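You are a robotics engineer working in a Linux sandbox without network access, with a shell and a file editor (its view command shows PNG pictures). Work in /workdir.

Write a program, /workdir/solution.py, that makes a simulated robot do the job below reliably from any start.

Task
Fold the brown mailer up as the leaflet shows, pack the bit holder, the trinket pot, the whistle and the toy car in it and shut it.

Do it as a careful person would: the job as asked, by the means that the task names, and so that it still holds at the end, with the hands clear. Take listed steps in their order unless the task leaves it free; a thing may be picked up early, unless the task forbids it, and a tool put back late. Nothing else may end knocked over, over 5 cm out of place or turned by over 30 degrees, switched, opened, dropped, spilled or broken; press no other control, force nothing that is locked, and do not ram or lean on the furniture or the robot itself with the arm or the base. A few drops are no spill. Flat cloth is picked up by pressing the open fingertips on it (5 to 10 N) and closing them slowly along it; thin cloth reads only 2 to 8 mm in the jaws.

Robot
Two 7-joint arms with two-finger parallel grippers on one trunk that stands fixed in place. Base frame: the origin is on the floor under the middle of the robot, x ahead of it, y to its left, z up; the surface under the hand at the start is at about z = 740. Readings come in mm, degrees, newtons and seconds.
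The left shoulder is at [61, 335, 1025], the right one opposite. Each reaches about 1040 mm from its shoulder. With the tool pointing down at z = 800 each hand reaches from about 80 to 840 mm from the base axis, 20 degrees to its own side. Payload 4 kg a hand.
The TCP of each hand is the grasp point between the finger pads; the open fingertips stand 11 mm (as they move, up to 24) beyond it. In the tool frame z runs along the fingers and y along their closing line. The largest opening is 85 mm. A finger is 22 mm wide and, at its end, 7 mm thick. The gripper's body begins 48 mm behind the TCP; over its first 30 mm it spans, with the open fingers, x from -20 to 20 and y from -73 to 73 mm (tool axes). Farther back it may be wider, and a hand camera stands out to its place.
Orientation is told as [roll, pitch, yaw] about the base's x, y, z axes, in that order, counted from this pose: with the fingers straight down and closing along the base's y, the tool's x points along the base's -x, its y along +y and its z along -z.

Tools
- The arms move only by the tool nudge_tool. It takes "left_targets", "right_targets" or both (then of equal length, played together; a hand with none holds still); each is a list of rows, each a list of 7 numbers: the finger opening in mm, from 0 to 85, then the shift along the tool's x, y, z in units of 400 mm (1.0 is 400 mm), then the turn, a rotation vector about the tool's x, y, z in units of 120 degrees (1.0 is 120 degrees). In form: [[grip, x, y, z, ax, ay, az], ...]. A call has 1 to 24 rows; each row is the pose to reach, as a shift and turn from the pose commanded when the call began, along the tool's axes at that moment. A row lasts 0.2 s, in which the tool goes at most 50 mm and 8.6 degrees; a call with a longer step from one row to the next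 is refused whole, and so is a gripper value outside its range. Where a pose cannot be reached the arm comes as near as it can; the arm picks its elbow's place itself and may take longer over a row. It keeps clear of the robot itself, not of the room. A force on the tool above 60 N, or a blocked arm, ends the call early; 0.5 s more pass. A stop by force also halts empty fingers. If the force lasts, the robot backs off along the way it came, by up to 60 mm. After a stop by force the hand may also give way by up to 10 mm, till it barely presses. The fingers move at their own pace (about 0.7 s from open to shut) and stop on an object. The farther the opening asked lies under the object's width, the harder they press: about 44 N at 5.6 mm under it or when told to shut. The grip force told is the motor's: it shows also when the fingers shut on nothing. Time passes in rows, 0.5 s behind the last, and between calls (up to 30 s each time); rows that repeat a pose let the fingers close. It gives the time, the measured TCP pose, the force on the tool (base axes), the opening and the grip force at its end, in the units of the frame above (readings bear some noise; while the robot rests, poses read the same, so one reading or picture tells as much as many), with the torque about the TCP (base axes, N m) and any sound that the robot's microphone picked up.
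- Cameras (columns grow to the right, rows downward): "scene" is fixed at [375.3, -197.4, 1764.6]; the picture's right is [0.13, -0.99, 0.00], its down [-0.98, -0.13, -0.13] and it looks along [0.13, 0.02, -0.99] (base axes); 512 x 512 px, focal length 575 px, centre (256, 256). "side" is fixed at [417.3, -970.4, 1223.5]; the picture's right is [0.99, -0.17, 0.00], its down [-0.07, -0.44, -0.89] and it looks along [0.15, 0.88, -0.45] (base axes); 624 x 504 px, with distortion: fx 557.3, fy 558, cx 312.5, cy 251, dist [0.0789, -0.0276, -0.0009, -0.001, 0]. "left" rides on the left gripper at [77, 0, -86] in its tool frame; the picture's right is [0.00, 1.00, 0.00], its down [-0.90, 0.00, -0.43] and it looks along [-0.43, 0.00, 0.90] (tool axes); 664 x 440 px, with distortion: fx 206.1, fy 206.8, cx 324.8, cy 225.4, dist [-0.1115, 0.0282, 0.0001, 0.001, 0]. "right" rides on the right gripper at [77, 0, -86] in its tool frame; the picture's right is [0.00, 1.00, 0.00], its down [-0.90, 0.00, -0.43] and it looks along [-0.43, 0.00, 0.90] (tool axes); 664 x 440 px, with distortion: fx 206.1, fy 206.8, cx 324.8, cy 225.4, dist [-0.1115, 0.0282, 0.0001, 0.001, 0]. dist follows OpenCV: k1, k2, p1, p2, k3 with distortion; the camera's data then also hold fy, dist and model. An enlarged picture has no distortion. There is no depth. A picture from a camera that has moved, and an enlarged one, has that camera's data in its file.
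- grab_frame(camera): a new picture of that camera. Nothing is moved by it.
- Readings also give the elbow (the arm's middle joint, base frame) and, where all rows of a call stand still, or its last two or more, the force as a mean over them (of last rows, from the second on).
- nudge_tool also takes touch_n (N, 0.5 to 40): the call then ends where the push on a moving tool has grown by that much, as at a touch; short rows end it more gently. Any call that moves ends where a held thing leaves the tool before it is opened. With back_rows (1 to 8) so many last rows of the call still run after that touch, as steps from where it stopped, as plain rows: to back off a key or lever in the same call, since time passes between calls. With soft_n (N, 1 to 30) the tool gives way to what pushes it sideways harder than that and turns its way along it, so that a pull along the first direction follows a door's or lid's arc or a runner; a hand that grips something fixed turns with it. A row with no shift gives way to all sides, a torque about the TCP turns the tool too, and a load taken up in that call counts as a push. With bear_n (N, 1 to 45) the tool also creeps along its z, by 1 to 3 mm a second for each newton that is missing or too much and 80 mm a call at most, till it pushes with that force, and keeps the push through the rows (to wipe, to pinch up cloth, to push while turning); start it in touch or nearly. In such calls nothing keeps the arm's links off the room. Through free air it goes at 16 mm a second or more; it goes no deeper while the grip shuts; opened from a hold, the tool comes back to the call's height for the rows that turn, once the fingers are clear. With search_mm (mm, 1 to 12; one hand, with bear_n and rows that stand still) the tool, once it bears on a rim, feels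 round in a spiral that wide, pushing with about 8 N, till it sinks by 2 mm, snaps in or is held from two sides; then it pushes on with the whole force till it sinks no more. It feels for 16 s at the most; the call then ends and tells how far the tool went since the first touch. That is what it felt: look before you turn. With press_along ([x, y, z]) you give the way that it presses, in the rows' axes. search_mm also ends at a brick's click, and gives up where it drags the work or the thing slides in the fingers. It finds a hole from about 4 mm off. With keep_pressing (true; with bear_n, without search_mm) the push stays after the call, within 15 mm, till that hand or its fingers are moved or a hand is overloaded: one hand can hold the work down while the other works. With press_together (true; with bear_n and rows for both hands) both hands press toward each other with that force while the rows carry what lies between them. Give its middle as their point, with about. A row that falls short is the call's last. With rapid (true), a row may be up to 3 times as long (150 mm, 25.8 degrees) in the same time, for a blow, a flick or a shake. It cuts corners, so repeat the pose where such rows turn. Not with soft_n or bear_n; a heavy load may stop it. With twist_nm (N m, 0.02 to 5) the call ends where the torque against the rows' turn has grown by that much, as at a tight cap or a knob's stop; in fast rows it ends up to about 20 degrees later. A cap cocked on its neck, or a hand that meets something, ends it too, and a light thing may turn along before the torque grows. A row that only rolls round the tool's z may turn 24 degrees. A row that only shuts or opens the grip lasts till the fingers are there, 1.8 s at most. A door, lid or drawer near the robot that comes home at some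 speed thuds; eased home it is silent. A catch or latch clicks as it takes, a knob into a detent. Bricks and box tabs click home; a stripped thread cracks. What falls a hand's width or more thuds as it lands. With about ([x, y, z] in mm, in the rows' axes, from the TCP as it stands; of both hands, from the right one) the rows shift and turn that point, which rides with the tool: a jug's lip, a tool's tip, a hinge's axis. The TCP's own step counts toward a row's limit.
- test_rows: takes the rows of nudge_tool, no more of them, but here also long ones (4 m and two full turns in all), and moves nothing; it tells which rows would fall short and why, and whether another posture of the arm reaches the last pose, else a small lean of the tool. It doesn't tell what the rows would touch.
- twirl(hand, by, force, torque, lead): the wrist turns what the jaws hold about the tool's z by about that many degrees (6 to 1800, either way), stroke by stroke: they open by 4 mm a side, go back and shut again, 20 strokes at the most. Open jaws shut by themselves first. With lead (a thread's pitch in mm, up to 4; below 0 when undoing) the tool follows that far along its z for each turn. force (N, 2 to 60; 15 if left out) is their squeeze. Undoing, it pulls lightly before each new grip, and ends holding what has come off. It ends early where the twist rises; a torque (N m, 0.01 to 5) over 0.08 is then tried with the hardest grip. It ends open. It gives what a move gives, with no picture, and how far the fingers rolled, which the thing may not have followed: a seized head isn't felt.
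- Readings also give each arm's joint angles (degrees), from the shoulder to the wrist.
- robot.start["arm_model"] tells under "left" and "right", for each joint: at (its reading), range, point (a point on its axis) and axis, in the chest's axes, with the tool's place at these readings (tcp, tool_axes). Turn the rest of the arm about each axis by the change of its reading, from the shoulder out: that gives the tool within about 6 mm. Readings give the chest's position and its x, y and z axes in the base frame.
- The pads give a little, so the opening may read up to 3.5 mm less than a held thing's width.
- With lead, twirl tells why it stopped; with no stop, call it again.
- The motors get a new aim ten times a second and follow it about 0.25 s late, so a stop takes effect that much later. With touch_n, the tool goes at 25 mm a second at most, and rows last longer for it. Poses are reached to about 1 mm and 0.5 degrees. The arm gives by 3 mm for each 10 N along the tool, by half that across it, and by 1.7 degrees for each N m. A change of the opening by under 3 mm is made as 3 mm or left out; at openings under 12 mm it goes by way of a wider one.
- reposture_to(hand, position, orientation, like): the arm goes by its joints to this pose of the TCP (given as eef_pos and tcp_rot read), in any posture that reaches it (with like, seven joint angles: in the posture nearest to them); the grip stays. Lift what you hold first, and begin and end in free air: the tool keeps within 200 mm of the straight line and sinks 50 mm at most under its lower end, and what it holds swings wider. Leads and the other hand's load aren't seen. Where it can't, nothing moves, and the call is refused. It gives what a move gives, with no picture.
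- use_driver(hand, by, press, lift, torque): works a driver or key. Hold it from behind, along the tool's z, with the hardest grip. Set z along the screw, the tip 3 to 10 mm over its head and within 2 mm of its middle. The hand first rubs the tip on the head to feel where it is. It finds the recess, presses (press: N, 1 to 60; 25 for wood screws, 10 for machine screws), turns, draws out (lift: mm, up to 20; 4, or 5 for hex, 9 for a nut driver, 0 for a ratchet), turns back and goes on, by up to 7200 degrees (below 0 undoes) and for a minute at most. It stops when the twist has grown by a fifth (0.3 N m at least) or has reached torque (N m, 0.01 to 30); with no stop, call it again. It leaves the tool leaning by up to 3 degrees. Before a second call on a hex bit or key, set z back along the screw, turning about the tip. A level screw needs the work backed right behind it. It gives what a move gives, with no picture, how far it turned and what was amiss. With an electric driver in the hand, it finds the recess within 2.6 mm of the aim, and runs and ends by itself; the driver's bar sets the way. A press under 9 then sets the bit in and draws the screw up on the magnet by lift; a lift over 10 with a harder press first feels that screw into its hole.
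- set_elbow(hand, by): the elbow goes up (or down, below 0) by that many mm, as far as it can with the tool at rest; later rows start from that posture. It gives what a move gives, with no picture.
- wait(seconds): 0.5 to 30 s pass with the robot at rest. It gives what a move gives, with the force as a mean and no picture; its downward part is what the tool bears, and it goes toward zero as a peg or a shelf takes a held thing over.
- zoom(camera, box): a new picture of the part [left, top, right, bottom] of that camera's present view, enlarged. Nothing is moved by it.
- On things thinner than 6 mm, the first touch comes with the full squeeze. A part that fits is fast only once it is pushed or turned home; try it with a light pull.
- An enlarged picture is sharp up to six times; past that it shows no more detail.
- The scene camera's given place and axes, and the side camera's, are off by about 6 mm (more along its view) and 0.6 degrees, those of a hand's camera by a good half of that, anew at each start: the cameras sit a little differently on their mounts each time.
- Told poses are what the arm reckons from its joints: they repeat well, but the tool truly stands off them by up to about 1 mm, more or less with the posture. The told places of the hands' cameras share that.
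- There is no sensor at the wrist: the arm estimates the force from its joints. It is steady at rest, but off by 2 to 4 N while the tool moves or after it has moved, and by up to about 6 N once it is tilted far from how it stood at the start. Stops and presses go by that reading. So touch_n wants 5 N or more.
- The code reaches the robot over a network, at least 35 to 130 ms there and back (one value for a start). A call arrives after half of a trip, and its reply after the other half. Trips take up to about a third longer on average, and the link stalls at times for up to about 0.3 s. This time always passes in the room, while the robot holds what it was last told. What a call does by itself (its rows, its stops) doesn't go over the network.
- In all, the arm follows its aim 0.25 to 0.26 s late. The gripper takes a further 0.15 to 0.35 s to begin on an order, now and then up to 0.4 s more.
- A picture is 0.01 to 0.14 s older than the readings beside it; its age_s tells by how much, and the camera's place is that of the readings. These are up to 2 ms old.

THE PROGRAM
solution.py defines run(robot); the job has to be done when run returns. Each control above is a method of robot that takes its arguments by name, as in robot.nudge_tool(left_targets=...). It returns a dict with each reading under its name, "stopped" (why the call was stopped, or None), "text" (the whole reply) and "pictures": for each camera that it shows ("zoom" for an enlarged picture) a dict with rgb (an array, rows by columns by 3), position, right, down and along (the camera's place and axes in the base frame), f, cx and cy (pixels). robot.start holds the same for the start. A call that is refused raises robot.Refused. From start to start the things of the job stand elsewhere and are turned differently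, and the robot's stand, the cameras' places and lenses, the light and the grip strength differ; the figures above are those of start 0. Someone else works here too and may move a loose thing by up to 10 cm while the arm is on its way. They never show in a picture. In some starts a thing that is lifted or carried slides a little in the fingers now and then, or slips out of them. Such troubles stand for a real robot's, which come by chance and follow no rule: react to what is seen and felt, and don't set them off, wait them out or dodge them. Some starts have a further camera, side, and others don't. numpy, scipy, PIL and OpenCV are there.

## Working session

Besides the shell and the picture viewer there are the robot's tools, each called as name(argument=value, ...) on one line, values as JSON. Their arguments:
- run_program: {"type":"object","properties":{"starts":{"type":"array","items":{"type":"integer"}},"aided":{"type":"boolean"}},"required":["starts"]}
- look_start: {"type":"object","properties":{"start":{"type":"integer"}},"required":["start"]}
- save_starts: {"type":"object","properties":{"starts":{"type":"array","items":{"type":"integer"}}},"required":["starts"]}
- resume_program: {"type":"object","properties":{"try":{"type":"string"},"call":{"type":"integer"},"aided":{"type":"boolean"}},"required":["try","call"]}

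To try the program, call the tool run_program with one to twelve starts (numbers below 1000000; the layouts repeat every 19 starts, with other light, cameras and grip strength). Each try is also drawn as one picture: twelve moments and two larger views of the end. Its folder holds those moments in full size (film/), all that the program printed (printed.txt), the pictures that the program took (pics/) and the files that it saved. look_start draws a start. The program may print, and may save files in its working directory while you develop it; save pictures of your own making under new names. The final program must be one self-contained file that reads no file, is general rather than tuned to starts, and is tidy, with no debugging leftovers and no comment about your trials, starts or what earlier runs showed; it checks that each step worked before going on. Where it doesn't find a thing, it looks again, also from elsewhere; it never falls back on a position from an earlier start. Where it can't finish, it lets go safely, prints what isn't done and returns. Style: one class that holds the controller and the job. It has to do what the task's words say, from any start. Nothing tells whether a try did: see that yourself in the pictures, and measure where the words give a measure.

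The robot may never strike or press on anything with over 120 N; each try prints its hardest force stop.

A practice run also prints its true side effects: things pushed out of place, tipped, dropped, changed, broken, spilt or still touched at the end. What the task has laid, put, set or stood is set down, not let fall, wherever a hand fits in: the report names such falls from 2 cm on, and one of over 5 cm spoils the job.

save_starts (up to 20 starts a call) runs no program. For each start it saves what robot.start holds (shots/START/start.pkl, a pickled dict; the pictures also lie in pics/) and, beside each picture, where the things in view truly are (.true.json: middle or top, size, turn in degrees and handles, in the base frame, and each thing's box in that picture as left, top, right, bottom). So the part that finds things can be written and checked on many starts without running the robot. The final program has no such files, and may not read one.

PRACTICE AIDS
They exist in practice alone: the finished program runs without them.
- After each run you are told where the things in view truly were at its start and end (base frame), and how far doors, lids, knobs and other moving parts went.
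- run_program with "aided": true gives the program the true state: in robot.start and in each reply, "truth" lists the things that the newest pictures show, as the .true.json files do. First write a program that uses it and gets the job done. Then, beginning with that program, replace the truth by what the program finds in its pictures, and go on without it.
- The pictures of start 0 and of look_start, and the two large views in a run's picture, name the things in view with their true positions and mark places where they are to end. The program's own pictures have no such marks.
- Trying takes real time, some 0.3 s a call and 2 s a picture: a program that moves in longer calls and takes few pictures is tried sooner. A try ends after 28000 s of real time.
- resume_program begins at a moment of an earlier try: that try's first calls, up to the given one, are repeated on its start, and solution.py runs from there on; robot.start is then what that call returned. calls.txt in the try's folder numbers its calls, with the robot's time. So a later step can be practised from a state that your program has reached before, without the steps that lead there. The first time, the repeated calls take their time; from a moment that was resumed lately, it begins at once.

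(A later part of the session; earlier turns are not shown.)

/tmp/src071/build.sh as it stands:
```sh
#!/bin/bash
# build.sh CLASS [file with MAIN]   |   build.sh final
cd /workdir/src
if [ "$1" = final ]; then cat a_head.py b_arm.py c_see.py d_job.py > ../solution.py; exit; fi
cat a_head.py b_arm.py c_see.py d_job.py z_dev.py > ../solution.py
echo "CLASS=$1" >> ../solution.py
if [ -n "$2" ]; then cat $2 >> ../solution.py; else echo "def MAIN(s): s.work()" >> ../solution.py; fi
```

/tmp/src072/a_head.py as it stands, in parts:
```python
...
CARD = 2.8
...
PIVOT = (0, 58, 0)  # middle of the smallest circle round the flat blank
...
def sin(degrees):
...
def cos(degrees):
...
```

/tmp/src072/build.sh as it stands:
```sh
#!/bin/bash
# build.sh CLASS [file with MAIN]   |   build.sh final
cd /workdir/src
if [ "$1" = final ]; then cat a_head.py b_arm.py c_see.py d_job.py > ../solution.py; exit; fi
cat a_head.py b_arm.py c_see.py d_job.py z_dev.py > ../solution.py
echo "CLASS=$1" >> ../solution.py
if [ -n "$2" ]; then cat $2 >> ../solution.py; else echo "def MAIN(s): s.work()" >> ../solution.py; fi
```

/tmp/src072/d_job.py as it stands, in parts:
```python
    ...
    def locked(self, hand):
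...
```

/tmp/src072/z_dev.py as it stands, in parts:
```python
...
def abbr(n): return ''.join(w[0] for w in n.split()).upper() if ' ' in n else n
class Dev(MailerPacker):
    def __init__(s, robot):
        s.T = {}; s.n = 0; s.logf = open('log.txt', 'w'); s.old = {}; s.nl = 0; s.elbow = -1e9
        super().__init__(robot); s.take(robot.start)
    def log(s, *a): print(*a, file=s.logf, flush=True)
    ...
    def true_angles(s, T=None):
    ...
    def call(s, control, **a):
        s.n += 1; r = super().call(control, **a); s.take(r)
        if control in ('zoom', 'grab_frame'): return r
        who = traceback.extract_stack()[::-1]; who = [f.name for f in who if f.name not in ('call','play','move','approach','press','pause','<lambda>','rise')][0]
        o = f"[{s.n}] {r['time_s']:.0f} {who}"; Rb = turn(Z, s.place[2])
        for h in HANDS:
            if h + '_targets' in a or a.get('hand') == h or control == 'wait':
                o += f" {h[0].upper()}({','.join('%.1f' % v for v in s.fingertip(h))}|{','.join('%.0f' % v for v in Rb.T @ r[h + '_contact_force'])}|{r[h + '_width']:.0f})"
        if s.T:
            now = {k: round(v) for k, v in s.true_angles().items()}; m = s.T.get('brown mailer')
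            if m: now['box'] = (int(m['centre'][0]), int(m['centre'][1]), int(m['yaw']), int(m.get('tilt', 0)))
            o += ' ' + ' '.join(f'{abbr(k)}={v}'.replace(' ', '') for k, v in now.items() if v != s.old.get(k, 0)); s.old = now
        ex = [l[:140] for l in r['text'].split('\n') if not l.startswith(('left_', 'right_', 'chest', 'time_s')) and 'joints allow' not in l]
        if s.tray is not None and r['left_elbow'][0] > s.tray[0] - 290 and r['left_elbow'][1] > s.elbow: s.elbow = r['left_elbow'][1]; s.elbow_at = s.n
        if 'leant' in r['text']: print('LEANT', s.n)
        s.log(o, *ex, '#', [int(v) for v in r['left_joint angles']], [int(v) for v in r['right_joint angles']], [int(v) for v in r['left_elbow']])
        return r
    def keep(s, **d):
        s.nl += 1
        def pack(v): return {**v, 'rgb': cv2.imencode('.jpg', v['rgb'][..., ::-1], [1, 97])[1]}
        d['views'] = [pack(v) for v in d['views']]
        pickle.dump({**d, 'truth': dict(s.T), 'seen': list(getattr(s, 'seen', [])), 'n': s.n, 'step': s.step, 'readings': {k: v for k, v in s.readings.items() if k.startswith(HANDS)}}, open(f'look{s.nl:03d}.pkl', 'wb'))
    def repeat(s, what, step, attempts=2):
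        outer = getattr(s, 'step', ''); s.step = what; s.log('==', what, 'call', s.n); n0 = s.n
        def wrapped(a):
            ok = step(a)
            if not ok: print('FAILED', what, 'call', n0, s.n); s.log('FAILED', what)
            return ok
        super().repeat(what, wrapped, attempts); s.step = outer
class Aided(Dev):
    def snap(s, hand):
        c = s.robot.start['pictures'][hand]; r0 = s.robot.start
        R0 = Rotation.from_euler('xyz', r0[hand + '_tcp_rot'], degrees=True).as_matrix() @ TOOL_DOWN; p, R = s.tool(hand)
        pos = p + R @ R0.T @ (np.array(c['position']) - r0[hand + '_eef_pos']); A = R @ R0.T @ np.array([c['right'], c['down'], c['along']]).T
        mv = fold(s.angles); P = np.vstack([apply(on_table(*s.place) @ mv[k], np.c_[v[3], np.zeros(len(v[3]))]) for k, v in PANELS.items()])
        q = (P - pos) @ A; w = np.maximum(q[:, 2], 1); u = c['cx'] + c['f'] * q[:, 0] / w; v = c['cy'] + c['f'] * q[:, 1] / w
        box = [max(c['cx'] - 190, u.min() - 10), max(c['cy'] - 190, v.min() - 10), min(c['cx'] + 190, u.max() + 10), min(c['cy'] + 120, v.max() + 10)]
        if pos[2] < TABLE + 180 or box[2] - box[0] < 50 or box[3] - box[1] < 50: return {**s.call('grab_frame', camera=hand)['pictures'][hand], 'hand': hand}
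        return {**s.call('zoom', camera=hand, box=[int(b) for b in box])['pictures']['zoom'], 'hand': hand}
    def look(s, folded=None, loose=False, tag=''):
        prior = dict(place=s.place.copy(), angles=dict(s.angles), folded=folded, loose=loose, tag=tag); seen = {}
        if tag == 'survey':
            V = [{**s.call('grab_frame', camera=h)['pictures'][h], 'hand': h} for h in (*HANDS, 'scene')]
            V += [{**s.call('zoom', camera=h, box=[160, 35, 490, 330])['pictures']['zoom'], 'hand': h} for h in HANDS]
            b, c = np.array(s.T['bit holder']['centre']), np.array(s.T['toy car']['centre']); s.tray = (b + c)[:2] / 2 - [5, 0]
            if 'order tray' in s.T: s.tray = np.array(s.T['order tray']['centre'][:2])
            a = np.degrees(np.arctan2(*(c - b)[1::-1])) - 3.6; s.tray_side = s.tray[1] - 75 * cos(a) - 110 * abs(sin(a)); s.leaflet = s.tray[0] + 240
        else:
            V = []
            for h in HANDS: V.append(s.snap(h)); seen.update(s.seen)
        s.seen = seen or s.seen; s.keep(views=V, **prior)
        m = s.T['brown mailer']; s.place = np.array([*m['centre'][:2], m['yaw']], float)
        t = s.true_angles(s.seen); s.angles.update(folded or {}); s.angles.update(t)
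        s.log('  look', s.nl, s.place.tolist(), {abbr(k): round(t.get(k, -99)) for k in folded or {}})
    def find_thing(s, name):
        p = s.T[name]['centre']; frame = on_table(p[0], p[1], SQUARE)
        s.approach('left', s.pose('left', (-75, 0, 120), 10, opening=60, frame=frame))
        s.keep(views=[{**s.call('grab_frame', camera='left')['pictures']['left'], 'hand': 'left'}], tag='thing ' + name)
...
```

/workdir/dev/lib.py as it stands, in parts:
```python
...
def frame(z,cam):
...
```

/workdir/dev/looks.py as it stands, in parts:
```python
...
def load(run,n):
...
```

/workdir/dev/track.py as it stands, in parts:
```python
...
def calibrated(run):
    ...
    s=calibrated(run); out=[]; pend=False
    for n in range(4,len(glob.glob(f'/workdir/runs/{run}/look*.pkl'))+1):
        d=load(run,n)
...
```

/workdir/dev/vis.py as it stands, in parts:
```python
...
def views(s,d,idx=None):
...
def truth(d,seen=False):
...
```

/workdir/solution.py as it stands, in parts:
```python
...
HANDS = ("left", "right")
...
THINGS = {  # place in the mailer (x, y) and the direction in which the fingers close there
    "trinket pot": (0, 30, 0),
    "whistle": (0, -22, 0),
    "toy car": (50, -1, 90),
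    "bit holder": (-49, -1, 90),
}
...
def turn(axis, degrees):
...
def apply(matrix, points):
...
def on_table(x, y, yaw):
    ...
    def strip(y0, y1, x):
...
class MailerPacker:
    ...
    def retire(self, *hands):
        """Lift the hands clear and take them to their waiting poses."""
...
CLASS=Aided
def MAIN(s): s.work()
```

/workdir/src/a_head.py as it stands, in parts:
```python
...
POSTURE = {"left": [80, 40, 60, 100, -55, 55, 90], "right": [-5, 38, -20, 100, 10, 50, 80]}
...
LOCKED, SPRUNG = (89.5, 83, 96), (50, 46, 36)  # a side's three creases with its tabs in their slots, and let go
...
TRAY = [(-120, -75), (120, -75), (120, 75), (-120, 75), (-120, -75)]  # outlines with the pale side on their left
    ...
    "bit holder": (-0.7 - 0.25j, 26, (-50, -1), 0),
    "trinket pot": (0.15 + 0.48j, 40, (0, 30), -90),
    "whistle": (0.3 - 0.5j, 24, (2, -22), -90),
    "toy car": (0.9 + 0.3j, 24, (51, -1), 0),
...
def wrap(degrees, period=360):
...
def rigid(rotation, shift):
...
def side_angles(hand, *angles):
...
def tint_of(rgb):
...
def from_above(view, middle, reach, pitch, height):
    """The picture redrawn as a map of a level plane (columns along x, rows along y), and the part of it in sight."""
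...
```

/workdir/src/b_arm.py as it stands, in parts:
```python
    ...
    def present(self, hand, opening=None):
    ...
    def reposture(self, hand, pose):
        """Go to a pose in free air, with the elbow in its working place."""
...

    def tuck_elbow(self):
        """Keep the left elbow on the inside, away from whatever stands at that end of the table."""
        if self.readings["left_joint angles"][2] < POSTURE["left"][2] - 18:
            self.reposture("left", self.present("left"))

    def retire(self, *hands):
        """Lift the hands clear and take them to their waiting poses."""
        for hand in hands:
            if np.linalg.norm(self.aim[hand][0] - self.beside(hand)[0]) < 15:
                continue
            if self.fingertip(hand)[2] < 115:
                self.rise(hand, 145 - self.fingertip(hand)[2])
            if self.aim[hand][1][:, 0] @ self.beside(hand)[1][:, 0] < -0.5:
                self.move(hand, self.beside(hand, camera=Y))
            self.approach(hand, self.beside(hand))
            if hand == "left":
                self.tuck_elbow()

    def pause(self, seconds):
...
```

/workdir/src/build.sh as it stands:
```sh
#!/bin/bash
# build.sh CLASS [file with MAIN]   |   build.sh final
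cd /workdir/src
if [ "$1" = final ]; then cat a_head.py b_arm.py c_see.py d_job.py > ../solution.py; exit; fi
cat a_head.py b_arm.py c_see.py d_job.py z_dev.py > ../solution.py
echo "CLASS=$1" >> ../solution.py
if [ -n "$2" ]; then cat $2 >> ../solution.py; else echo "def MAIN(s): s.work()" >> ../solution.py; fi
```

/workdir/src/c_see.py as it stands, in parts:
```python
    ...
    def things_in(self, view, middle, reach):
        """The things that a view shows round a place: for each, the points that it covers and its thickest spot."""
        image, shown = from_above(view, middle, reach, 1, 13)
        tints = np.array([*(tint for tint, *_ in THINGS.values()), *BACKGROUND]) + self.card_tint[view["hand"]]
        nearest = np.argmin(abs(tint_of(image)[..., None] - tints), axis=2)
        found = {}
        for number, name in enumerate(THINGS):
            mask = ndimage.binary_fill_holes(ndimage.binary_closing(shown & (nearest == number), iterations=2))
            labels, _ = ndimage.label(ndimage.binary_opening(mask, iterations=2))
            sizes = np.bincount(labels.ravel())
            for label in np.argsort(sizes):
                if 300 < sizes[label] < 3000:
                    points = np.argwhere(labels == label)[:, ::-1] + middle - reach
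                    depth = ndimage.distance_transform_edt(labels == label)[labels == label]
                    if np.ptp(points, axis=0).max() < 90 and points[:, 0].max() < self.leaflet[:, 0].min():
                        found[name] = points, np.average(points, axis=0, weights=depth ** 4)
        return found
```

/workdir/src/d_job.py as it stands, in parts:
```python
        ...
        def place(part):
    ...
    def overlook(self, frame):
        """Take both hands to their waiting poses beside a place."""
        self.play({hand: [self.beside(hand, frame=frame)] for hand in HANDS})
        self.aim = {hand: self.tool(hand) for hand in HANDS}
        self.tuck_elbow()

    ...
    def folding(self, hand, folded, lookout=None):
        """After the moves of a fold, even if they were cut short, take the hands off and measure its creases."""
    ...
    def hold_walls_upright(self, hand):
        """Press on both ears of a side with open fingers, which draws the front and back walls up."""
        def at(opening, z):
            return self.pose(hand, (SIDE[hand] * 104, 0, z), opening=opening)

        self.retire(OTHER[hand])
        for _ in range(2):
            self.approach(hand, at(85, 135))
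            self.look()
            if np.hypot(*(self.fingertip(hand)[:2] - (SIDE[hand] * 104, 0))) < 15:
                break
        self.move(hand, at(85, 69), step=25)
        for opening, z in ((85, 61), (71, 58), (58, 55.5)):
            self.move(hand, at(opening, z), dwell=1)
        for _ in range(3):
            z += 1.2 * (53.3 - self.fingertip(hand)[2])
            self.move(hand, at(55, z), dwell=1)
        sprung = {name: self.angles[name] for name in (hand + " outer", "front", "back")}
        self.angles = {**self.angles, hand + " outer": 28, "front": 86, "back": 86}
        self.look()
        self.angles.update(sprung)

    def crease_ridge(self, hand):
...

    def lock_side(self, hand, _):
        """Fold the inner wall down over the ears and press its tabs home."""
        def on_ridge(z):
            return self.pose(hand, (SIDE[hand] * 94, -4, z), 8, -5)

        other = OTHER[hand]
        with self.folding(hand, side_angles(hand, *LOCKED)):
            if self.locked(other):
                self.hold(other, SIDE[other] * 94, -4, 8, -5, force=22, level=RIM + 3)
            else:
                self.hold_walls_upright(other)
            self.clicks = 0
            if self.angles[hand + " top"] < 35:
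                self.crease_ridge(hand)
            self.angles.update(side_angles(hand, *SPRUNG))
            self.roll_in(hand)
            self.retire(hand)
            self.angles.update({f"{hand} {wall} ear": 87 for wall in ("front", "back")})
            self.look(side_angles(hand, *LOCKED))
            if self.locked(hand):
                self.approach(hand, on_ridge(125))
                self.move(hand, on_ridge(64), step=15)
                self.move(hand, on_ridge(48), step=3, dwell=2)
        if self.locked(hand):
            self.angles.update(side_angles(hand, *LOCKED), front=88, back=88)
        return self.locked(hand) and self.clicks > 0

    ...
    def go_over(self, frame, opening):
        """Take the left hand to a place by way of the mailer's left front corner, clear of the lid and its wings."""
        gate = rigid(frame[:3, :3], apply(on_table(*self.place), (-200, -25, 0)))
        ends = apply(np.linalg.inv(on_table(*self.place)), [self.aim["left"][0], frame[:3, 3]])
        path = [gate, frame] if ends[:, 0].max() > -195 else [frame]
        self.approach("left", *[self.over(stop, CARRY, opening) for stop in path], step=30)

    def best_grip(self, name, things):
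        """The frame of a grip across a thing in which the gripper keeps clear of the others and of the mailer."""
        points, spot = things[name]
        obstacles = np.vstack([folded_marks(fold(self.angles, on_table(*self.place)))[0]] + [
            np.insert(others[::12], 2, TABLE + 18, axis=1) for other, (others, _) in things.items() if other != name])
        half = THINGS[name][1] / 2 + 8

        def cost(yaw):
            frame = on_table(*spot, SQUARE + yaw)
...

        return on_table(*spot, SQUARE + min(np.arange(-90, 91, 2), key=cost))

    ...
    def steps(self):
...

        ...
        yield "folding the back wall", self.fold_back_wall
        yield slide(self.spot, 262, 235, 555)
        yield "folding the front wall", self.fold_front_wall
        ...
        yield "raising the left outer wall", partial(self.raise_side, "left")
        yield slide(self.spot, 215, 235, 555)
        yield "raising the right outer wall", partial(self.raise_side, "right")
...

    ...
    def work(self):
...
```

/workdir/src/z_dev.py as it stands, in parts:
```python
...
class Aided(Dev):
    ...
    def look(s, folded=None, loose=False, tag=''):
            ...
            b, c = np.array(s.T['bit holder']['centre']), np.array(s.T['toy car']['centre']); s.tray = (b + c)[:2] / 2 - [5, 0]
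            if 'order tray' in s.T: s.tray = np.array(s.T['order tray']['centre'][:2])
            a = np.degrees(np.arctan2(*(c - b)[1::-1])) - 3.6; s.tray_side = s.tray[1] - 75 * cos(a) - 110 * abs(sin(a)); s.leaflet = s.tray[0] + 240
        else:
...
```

```bash
cd /workdir; python3 - <<'E'
p='/workdir/src/d_job.py'; s=open(p).read()
def rep(a,b):
    global s
    assert s.count(a)==1,a
    s=s.replace(a,b)
rep('''        sprung = {name: self.angles[name] for name in (hand + " outer", "front", "back")}
        self.angles = {**self.angles, hand + " outer": 28, "front": 86, "back": 86}
        self.look()
        self.angles.update(sprung)
''','''        self.angles.update({hand + " outer": 28, "front": 86, "back": 86})
        self.look()
''')
rep("    def lock_side(self, hand, _):","    def lock_side(self, hand, attempt):")
rep('''        with self.folding(hand, side_angles(hand, *LOCKED)):
''','''        pressed = {} if self.locked(other) else {other + " outer": 46}
        with self.folding(hand, {**side_angles(hand, *LOCKED), "front": 87, "back": 87, **pressed}):
''')
rep('''            self.angles.update(side_angles(hand, *LOCKED), front=88, back=88)
        return self.locked(hand) and self.clicks > 0''','''            self.angles.update(side_angles(hand, *LOCKED))
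        return self.locked(hand) and (self.clicks > 0 or attempt > 0)''')
open(p,'w').write(s)

p='/workdir/src/z_dev.py'; s=open(p).read()
i=s.index("    def keep(s"); 
s=s[:i]+'''    def keep(s, **d):
        s.nl += 1
        def pack(v): return {**v, 'rgb': cv2.imencode('.jpg', v['rgb'][..., ::-1], [1, 97])[1]}
        pickle.dump({**d, 'views': [pack(v) for v in s.raw], 'state': s.state(), 'truth': dict(s.T), 'seen': list(s.shown), 'n': s.n, 'step': s.step, 'readings': {k: v for k, v in s.readings.items() if k.startswith(HANDS)}}, open(f'look{s.nl:03d}.pkl', 'wb'))
        s.raw = []; s.shown = {}
    def state(s):
        L = lambda a: None if a is None else np.round(a, 2).tolist()
        return dict(place=L(s.place), angles={k: round(float(v), 1) for k, v in s.angles.items()}, mount={h: L(m) for h, m in s.mount.items()}, card_tint={h: complex(c) for h, c in s.card_tint.items()}, tray=L(s.tray), leaflet=L(s.leaflet), grip={h: float(g) for h, g in s.grip.items()}, lens={h: {k: (complex(v) if k == 'centre' else np.asarray(v).tolist()) for k, v in c.items() if k != 'rgb'} for h, c in s.lens.items()})
    def restore(s, d):
        s.place = np.array(d['place']); s.angles = d['angles']; s.mount = {h: np.array(m) for h, m in d['mount'].items()}; s.card_tint = d['card_tint']; s.grip = d['grip']
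        s.tray, s.leaflet = np.array(d['tray']), np.array(d['leaflet'])
    def view_of(s, picture, hand):
        s.raw.append({**picture, 'hand': hand}); s.shown.update(getattr(s, 'seen', {})); return super().view_of(picture, hand)
    def measure(s, *a):
        q = super().measure(*a); s.qs.append(round(float(q), 2)); return q
    def look(s, folded=(), loose=False):
        prior = dict(place=s.place.copy(), angles=dict(s.angles), folded=dict(folded), loose=loose, tag=''); s.qs = []; t0 = time.process_time()
        try: return super().look(folded, loose)
        finally:
            t = s.true_angles(s.shown) if s.T else {}; m = s.shown.get('brown mailer'); e = ''
            if m: e = s.place - [*m['centre'][:2], m['yaw']]; e[:2] = turn(Z, s.place[2])[:2, :2].T @ e[:2]; e = 'err ' + str(e.round(1).tolist())
            s.keep(**prior); f = {abbr(k): '%.0f' % s.angles[k] + ('/%.0f' % t[k] if k in t else '') for k in [*dict(folded), *(('front', 'back', 'lid') if folded else ())]}
            s.log('  look', s.nl, 'q', s.qs, s.place.round(1).tolist(), e, str(f).replace("'", '').replace(': ', '='), '%.1fs' % (time.process_time() - t0))
    def things_in(s, view, middle, reach):
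        r = super().things_in(view, middle, reach)
        if s.raw: s.keep(tag='thing', middle=middle, reach=reach)
        s.log('  things', s.nl, {abbr(k): (len(v[0]), v[1].round().tolist()) + (((v[0].mean(0) - s.T[k]['centre'][:2]).round().tolist(),) if k in s.T else ()) for k, v in r.items()}); return r
    def packed(s):
        r = super().packed(); s.log('  packed', {abbr(k): round(float(v)) for k, v in r.items()}); return r
    def let_go(s):
        s.log('LETGO', traceback.format_exc().strip().split('\\n')[-1][:150]); print('  (call', s.n, ')'); super().let_go()
    def accomplish(s, what, step):
        if s.skip:
            if s.skip not in what: return True
            s.skip = None
        if s.stop and s.stop in what: raise KeyboardInterrupt
        s.step = what; s.log('==', what, 'call', s.n); print(repr((what, s.n, s.state())), file=open('state.txt', 'a'))
        def wrapped(a):
            n0 = s.n; ok = step(a)
            if not ok: print('FAILED', what, 'calls', n0, s.n); s.log('FAILED', what)
            return ok
        if step == s.survey:
            ok = super().accomplish(what, step); s.log('  survey', s.state()['mount'], s.card_tint, s.tray.mean(0).round(), s.leaflet[[0, -1]].round().tolist()); return ok
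        return super().accomplish(what, wrapped)
def run(robot):
    s = CLASS(robot)
    try: MAIN(s)
    except KeyboardInterrupt: pass
    print('elbow', int(s.elbow - s.tray.mean(0)[1]), 'at', getattr(s, 'elbow_at', 0), 'calls', s.n)
'''
rep("s.elbow = -1e9\n","s.elbow = -1e9; s.raw = []; s.shown = {}; s.skip = s.stop = None\n")
rep("s.tray[0] - 290","s.tray.mean(0)[0] - 290")
open(p,'w').write(s)
E
cat > dev/kin.py <<'E'
"""offline kinematic pass over layouts: python3 dev/kin.py K..."""
import sys,os,json; sys.path.insert(0,'/workdir/dev')
from fake import *
os.makedirs('/tmp/kin',exist_ok=True); os.chdir('/tmp/kin')
g={}; exec(open('/workdir/solution.py').read(),g); globals().update({k:g[k] for k in('on_table','apply','TRAY','SQUARE','THINGS','turn','Z','HANDS','PIVOT')})
class F(Fake):
    def check(s,h,p):
        t=super().check(h,p); s.log[-1]+=(s.who.step,)
        if t: s.bad.setdefault((s.who.step,h),t[len(h)+14:])
        return ''
class Kin(g['Dev']):
    def keep(s,**k): pass
    def snap(s,*a): return None
    def search(s,*a):
        m=s.T['brown mailer']; return np.array([*m['centre'][:2],m['yaw']],float)
    def look(s,folded=(),**k): s.angles.update(folded); return []
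    def refine(s,*a,**k): pass
    def log(s,*a): pass
    def roll_in(s,h): super().roll_in(h); s.clicks=2
    def things_in(s,*a):
        r={}
        for n in THINGS:
            t=s.T[n]; P=np.array([(x,y,0) for x in np.linspace(-.5,.5,20)*t['size'][0] for y in np.linspace(-.5,.5,10)*t['size'][1]]); P=apply(on_table(*t['centre'][:2],t['yaw']),P)[:,:2]
            if n not in s.done: r[n]=(P,P.mean(0))
        return r
    done=()
    def opening(s,h): return THINGS[s.now][1] if getattr(s,'now',0) and s.grip[h]==0 and h=='left' else super().opening(h)
    def carry(s,n): s.now=n; super().carry(n); s.done+=(n,); s.now=None
    def packed(s): s.retire('left','right'); return dict.fromkeys(s.done,0)
if os.environ.get('LIKE'): g['POSTURE']['left']=eval(os.environ['LIKE'])
for k in map(int,sys.argv[1:]):
    f=F(k); f.bad={}; s=Kin(f); f.who=s
    b,c=np.array(s.T['bit holder']['centre']),np.array(s.T['toy car']['centre']); tray=(b+c)[:2]/2-[5,0]
    g['find_pale']=lambda v,o,*a: tray+np.array(TRAY[:4])*(1,1.08) if o is TRAY else tray+np.c_[np.full(133,float(os.environ.get('LEAF',275))),np.linspace(-160,-560,133)]
    s.work(); E={}; J={}
    for n,h,q,P,st in f.log:
        if h=='left' and P[3][0]>tray[0]-300: E[st]=max(E.get(st,-999),P[3][1]-tray[1])
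    print(k,'t',int(f.t),'tray',tray,'elbow>120:',{a:int(b) for a,b in E.items() if b>120},'bad',f.bad)
E
src/build.sh Dev; (python3 dev/kin.py 0 1 2 3 4 5 6 7 8 9 > /tmp/k1.txt 2>&1 & python3 dev/kin.py 10 11 12 13 14 15 16 17 18 > /tmp/k2.txt 2>&1; wait); cat /tmp/k1.txt /tmp/k2.txt | grep -v "^The mailer is folded" | cut -c1-400 | head -60
```

```text
0 t 672 tray [505.5  70. ] elbow>120: {} bad {}
1 t 631 tray [509.  132.5] elbow>120: {} bad {}
2 t 632 tray [510.  137.5] elbow>120: {} bad {('packing the four things', 'left'): '[ 48.  39.  31.  93. -24.  54. 173.]'}
3 t 631 tray [505.5 170. ] elbow>120: {} bad {('packing the four things', 'left'): '[ 47.  40.  30.  91. -24.  55. 173.]'}
4 t 632 tray [503.5 137.5] elbow>120: {} bad {('packing the four things', 'left'): '[ 47.  39.  30.  93. -23.  54. 173.]'}
5 t 622 tray [456.5 177. ] elbow>120: {} bad {}
6 t 620 tray [447.5 218. ] elbow>120: {} bad {}
7 t 641 tray [505.5 164. ] elbow>120: {} bad {('packing the four things', 'left'): '[ 47.  40.  31.  92. -24.  55. 172.]'}
8 t 642 tray [406.  165.5] elbow>120: {} bad {('folding the right wing', 'right'): '[-29.  32. -44. 129. -91.   1. 181.]', ('folding the tuck flap', 'right'): '[ -56.   48.  -89.  102. -141.  -72.  229.]', ('shutting the lid', 'right'): '[ -55.   47.  -84.  102. -143.  -69.  233.]'}
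9 t 621 tray [502.5 178. ] elbow>120: {} bad {}
10 t 632 tray [555.5 270. ] elbow>120: {} bad {('packing the four things', 'left'): '[ 39.  40.  36.  93. -28.  55. 172.]'}
11 t 630 tray [556.5 169.5] elbow>120: {} bad {}
12 t 640 tray [459.5 165.5] elbow>120: {} bad {}
13 t 630 tray [451.5 238.5] elbow>120: {} bad {('packing the four things', 'left'): '[ 42.  34.  27. 103. -20.  48. 174.]'}
14 t 650 tray [513. 181.] elbow>120: {} bad {('packing the four things', 'left'): '[ 48.  41.  31.  91. -24.  55. 172.]'}
15 t 632 tray [506. 113.] elbow>120: {} bad {}
16 t 637 tray [554.5 164. ] elbow>120: {} bad {}
17 t 630 tray [502.5  71.5] elbow>120: {} bad {}
18 t 621 tray [551.5 175. ] elbow>120: {} bad {}
```

```bash
cd /workdir; python3 - <<'E'
p='/workdir/src/d_job.py'; s=open(p).read()
def rep(a,b):
    global s
    assert s.count(a)==1,a
    s=s.replace(a,b)
rep('''        gate = rigid(frame[:3, :3], apply(on_table(*self.place), (-200, -25, 0)))
        ends = apply(np.linalg.inv(on_table(*self.place)), [self.aim["left"][0], frame[:3, 3]])
''','''        mailer = on_table(*self.place)
        yaw = np.degrees(np.arctan2(frame[:, 0] @ mailer[:, 1], frame[:, 0] @ mailer[:, 0]))
        gate = mailer @ rigid(turn(Z, max(yaw, -65)), (-200, -25, 0))
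        ends = apply(np.linalg.inv(mailer), [self.aim["left"][0], frame[:3, 3]])
''')
rep("np.arange(-90, 91, 2)","np.arange(-70, 111, 2)")
open(p,'w').write(s)
E
src/build.sh Dev; cat >> dev/kin.py <<'E'
    print('   place',s.place,'min q6',{st[8:]:(int(min(q[5] for n,h,q,P,t in f.log if h=='right' and t==st)),int(max(q[6] for n,h,q,P,t in f.log if h=='right' and t==st))) for st in dict.fromkeys(x[4] for x in f.log if x[1]=='right') if min(q[5] for n,h,q,P,t in f.log if h=='right' and t==st)<15})
E
(for L in 240 290; do LEAF=$L python3 dev/kin.py 8 6 13; done > /tmp/k1.txt 2>&1 & for L in 260 275; do LEAF=$L python3 dev/kin.py 8 6 3; done > /tmp/k2.txt 2>&1; wait); cat /tmp/k1.txt /tmp/k2.txt | grep -v "^The mailer is folded" | cut -c1-400 | head -60
```

```text
8 t 637 tray [406.  165.5] elbow>120: {} bad {('folding the front wall', 'right'): '[ 19.  30. -10. 144.  35.   9.  27.]', ('folding the right wing', 'right'): '[-16.  23. -21. 134. -86.  17. 175.]'}
   place [ 411.     -110.      -90.5175] min q6 {'the front wall': (8, 108), 'the right ears': (14, 131), 'the right inner wall': (3, 124), 'the right wing': (14, 191), 'the tuck flap': (-7, 135), ' the lid': (9, 120)}
6 t 615 tray [447.5 218. ] elbow>120: {} bad {('folding the left ears', 'left'): '[ 39.  42.  19. 114. -89.  34. 172.]'}
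   place [452.5  -78.   -90.15] min q6 {'the right ears': (13, 123), 'the right inner wall': (11, 111), 'the right wing': (-1, 149), 'the tuck flap': (0, 126), ' the lid': (14, 112)}
13 t 625 tray [451.5 238.5] elbow>120: {} bad {('folding the left ears', 'left'): '[ 36.  42.  20. 114. -85.  38. 173.]'}
   place [456.5    -57.5    -90.4725] min q6 {'the right ears': (12, 129), 'the right inner wall': (14, 112), 'the right wing': (-7, 164), 'the tuck flap': (2, 127)}
8 t 640 tray [406.  165.5] elbow>120: {} bad {}
   place [ 461.     -110.      -90.5175] min q6 {'the front wall': (14, 108), 'the right inner wall': (9, 119), 'the right wing': (4, 160), 'the tuck flap': (-3, 128), ' the lid': (11, 116)}
6 t 619 tray [447.5 218. ] elbow>120: {} bad {}
   place [502.5  -78.   -90.15] min q6 {'the right wing': (6, 128), 'the tuck flap': (3, 117)}
13 t 630 tray [451.5 238.5] elbow>120: {} bad {}
   place [506.5    -57.5    -90.4725] min q6 {'the right wing': (6, 135), 'the tuck flap': (5, 120)}
8 t 641 tray [406.  165.5] elbow>120: {} bad {('folding the right wing', 'right'): '[-20.  27. -30. 132. -99.  10. 188.]'}
   place [ 431.     -110.      -90.5175] min q6 {'the front wall': (11, 108), 'the right inner wall': (5, 122), 'the right wing': (9, 187), 'the tuck flap': (-5, 132), ' the lid': (10, 118)}
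6 t 619 tray [447.5 218. ] elbow>120: {} bad {}
   place [472.5  -78.   -90.15] min q6 {'the right inner wall': (14, 109), 'the right wing': (2, 138), 'the tuck flap': (0, 122)}
3 t 630 tray [505.5 170. ] elbow>120: {} bad {}
   place [ 523.5 -110.   -91.8] min q6 {'the right wing': (8, 121), 'the tuck flap': (3, 113)}
8 t 641 tray [406.  165.5] elbow>120: {} bad {('folding the right wing', 'right'): '[-29.  32. -44. 129. -91.   1. 181.]', ('folding the tuck flap', 'right'): '[ -56.   48.  -89.  102. -141.  -72.  229.]', ('shutting the lid', 'right'): '[ -55.   47.  -84.  102. -143.  -69.  233.]'}
   place [ 446.     -110.      -90.5175] min q6 {'the front wall': (13, 108), 'the right inner wall': (7, 120), 'the right wing': (-65, 237), 'the tuck flap': (-92, 248), ' the lid': (-88, 233)}
6 t 619 tray [447.5 218. ] elbow>120: {} bad {}
   place [487.5  -78.   -90.15] min q6 {'the right wing': (4, 132), 'the tuck flap': (2, 120)}
3 t 630 tray [505.5 170. ] elbow>120: {} bad {}
   place [ 523.5 -110.   -91.8] min q6 {'the right wing': (8, 121), 'the tuck flap': (3, 113)}
```

```bash
cd /workdir; sed -i 's/262, 235, 555/262, 212, 555/; s/215, 235, 555/215, 212, 555/' src/d_job.py; python3 - <<'E'
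p='/workdir/src/b_arm.py'; s=open(p).read()
def rep(a,b):
    global s
    assert s.count(a)==1,a
    s=s.replace(a,b)
i=s.index("    def tuck_elbow"); j=s.index("    def retire")
s=s[:i]+'''    def mend_posture(self, hand):
        """Undo a flipped wrist, and keep the left elbow away from whatever stands at that end of the table."""
        drift = np.subtract(self.readings[hand + "_joint angles"], POSTURE[hand])
        if abs(drift[4]) > 75 or hand == "left" and drift[2] < -18:
            self.reposture(hand, self.present(hand))

'''+s[j:]
rep('''            if hand == "left":
                self.tuck_elbow()
''','''            self.mend_posture(hand)
''')
open(p,'w').write(s)
p='/workdir/src/d_job.py'; s=open(p).read()
rep("self.tuck_elbow()",'self.mend_posture("left")')
open(p,'w').write(s)
E
src/build.sh Dev; sed -i 's/^    print(.   place/    if os.environ.get("V"): print('"'"'   place/' dev/kin.py
(LEAF=275 python3 dev/kin.py 0 1 2 3 4 5 6 7 8 9 10 11 12 13 14 > /tmp/k1.txt 2>&1 & (LEAF=275 python3 dev/kin.py 15 16 17 18; LEAF=290 python3 dev/kin.py 8 6 13 5 12;  LEAF=235 python3 dev/kin.py 10 11 5 6 12 13) > /tmp/k2.txt 2>&1; wait); cat /tmp/k1.txt /tmp/k2.txt | grep -v "^The mailer is folded" | cut -c1-300 | head -60
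```

```text
0 t 667 tray [505.5  70. ] elbow>120: {} bad {}
1 t 630 tray [509.  132.5] elbow>120: {} bad {}
2 t 630 tray [510.  137.5] elbow>120: {} bad {}
3 t 630 tray [505.5 170. ] elbow>120: {} bad {}
4 t 631 tray [503.5 137.5] elbow>120: {} bad {}
5 t 621 tray [456.5 177. ] elbow>120: {} bad {}
6 t 619 tray [447.5 218. ] elbow>120: {} bad {}
7 t 640 tray [505.5 164. ] elbow>120: {} bad {}
8 t 641 tray [406.  165.5] elbow>120: {} bad {}
9 t 616 tray [502.5 178. ] elbow>120: {} bad {}
10 t 631 tray [555.5 270. ] elbow>120: {} bad {}
11 t 629 tray [556.5 169.5] elbow>120: {} bad {}
12 t 639 tray [459.5 165.5] elbow>120: {} bad {}
13 t 630 tray [451.5 238.5] elbow>120: {} bad {}
14 t 648 tray [513. 181.] elbow>120: {} bad {}
15 t 630 tray [506. 113.] elbow>120: {} bad {}
16 t 636 tray [554.5 164. ] elbow>120: {} bad {}
17 t 625 tray [502.5  71.5] elbow>120: {} bad {}
18 t 620 tray [551.5 175. ] elbow>120: {} bad {}
8 t 641 tray [406.  165.5] elbow>120: {} bad {}
6 t 620 tray [447.5 218. ] elbow>120: {} bad {}
13 t 631 tray [451.5 238.5] elbow>120: {} bad {}
5 t 620 tray [456.5 177. ] elbow>120: {} bad {}
12 t 639 tray [459.5 165.5] elbow>120: {} bad {}
10 t 631 tray [555.5 270. ] elbow>120: {} bad {}
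11 t 629 tray [556.5 169.5] elbow>120: {} bad {}
5 t 617 tray [456.5 177. ] elbow>120: {} bad {}
6 t 620 tray [447.5 218. ] elbow>120: {} bad {}
12 t 641 tray [459.5 165.5] elbow>120: {} bad {}
13 t 626 tray [451.5 238.5] elbow>120: {} bad {}
```

```bash
cd /workdir; cat > /tmp/r4.py <<'E'
import sys; sys.path.insert(0,'/workdir/dev')
from track import *
ims=[]
for run in ['071_start19','071_start29','071_start32']:
    s=calibrated(run); d=load(run,3); tp,_=truth(d); mid=apply(on_table(*tp),PIVOT)[:2]; s.leaflet=np.array([[900.,0]])
    for v in views(s,d):
        im,sh=from_above(v,mid,90,3,CARD); s.card_tint[v['hand']]=tint_of(np.median(im[sh],axis=0))
    N=len(glob.glob(f'/workdir/runs/{run}/look*.pkl'))
    for n in range(N-12,N-2):
        d=load(run,n); s.place=truth(d)[0]
        if 'pack' not in d['step']: continue
        for v in views(s,d):
            m=np.array(d['truth']['order tray']['centre'][:2]) if 'thing' in d['tag'] else s.place[:2]; R=240 if 'thing' in d['tag'] else 120
            t0=time.time(); f=s.things_in(v,m,R); t1=time.time()-t0
            o=''
            for k,(P,g) in f.items():
                t=d['truth'][k]; w=[np.ptp(P@[cos(a),sin(a)]) for a in range(0,180,2)]; a=2*np.argmin(w)
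                o+=f" {abbr(k)[:2]}:{len(P)},{(P.mean(0)-t['centre'][:2]).round().astype(int).tolist()},w{min(w):.0f},a{wrap(a-t['yaw']-90,60 if 'pot' in k else 180):.0f}".replace(', ',',')
            if n in(N-11,N-10,N-4,N-3): print(run[-2:],n,d['tag'][:5],v['hand'][0],o,'%.1f'%t1)
E
python3 /tmp/r4.py
```

```text
19 59 thing l  BH:1652,[1,0],w31,a-1 TP:1482,[60,25],w27,a-4 wh:420,[1,-11],w19,a-37 TC:1206,[0,0],w23,a-2 0.2
19 65 thing l  BH:1439,[0,0],w27,a-1 TP:1508,[0,0],w40,a28 0.2
19 66  l  BH:1499,[0,-2],w27,a0 wh:1084,[-5,-1],w33,a-6 TC:1080,[0,-2],w25,a-2 0.1
19 66  r  BH:1616,[0,0],w27,a0 wh:860,[-8,-1],w27,a-38 TC:1478,[0,4],w24,a-2 0.0
29 52 thing l  BH:1686,[0,0],w31,a1 TP:1463,[0,-1],w41,a-28 wh:505,[1,-7],w19,a-21 TC:1226,[-1,0],w24,a-2 0.2
29 58 thing l  BH:1428,[-1,0],w26,a-1 0.1
29 59  l  BH:1436,[-1,-2],w27,a-1 TP:1680,[-1,0],w41,a-28 wh:1255,[-3,-1],w33,a-6 TC:1105,[0,2],w26,a-3 0.0
29 59  r  BH:1595,[-1,0],w27,a-1 TP:1612,[-1,1],w42,a-28 wh:879,[-10,-2],w29,a-32 TC:1412,[-1,3],w26,a-3 0.0
32 50 thing l  BH:1658,[0,-1],w30,a-1 TP:1530,[60,24],w27,a-6 wh:601,[2,-6],w21,a-13 TC:1245,[0,-1],w24,a0 0.2
32 56 thing l  BH:1436,[-1,-1],w26,a-1 0.1
32 57  l  BH:1486,[0,-2],w27,a-1 TP:1773,[0,0],w42,a27 wh:1254,[-2,-3],w33,a-13 TC:1333,[0,2],w23,a-1 0.0
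32 57  r  BH:1662,[0,0],w27,a-1 TP:1719,[0,1],w42,a29 wh:1210,[-2,-4],w31,a-21 TC:1198,[0,2],w24,a-1 0.0
```

```bash
cd /workdir; python3 - <<'E'
p='/workdir/src/c_see.py'; s=open(p).read()
def rep(a,b):
    global s
    assert s.count(a)==1,a
    s=s.replace(a,b)
rep('''            mask = ndimage.binary_fill_holes(ndimage.binary_closing(shown & (nearest == number), iterations=2))
            labels, _ = ndimage.label(ndimage.binary_opening(mask, iterations=2))
''','''            mask = ndimage.binary_opening(ndimage.binary_closing(shown & (nearest == number)), iterations=2)
            labels, _ = ndimage.label(ndimage.binary_closing(mask, iterations=3))
''')
rep("300 < sizes","250 < sizes")
open(p,'w').write(s)
E
sed -i 's/(0.3 - 0.5j, 24/(0.26 - 0.42j, 24/' src/a_head.py; python3 /tmp/r4.py
```

```text
19 59 thing l  BH:1652,[1,0],w31,a-1 TP:1011,[-3,2],w34,a-20 wh:546,[2,-7],w21,a-13 TC:1206,[0,0],w23,a-2 0.1
19 65 thing l  BH:1439,[0,0],w27,a-1 TP:1508,[0,0],w40,a28 0.1
19 66  l  BH:1499,[0,-2],w27,a0 wh:1122,[-5,-1],w33,a-2 TC:1078,[0,-2],w25,a-2 0.0
19 66  r  BH:1616,[0,0],w27,a0 wh:876,[-8,-1],w27,a-38 TC:1478,[0,4],w24,a-2 0.0
29 52 thing l  BH:1686,[0,0],w31,a1 TP:1463,[0,-1],w41,a-28 wh:554,[1,-7],w20,a-5 TC:1226,[-1,0],w24,a-2 0.1
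29 58 thing l  BH:1428,[-1,0],w26,a-1 0.1
29 59  l  BH:1436,[-1,-2],w27,a-1 TP:1678,[-1,0],w41,a-28 wh:1280,[-3,-1],w33,a-22 TC:1095,[-1,2],w25,a3 0.0
29 59  r  BH:1568,[-1,1],w27,a-1 TP:1612,[0,1],w42,a-28 wh:895,[-10,-2],w30,a-34 TC:1407,[-1,3],w25,a-3 0.0
32 50 thing l  BH:1658,[0,-1],w30,a-1 TP:1512,[0,0],w42,a-26 wh:657,[2,-6],w22,a-21 TC:1245,[0,-1],w24,a0 0.1
32 56 thing l  BH:1436,[-1,-1],w26,a-1 0.1
32 57  l  BH:1486,[0,-2],w27,a-1 TP:1767,[0,0],w42,a29 wh:1287,[-2,-3],w33,a-21 TC:1334,[0,2],w23,a-1 0.1
32 57  r  BH:1662,[0,0],w27,a-1 TP:1715,[0,1],w42,a29 wh:1233,[-2,-4],w31,a-21 TC:1198,[0,2],w24,a-1 0.1
```

```bash
cd /workdir; sed -i 's/(0.15 + 0.48j, 40/(0.1 + 0.44j, 40/' src/a_head.py; src/build.sh Dev; python3 -c "import ast;ast.parse(open('solution.py').read())"
```

```text
(no output)
```

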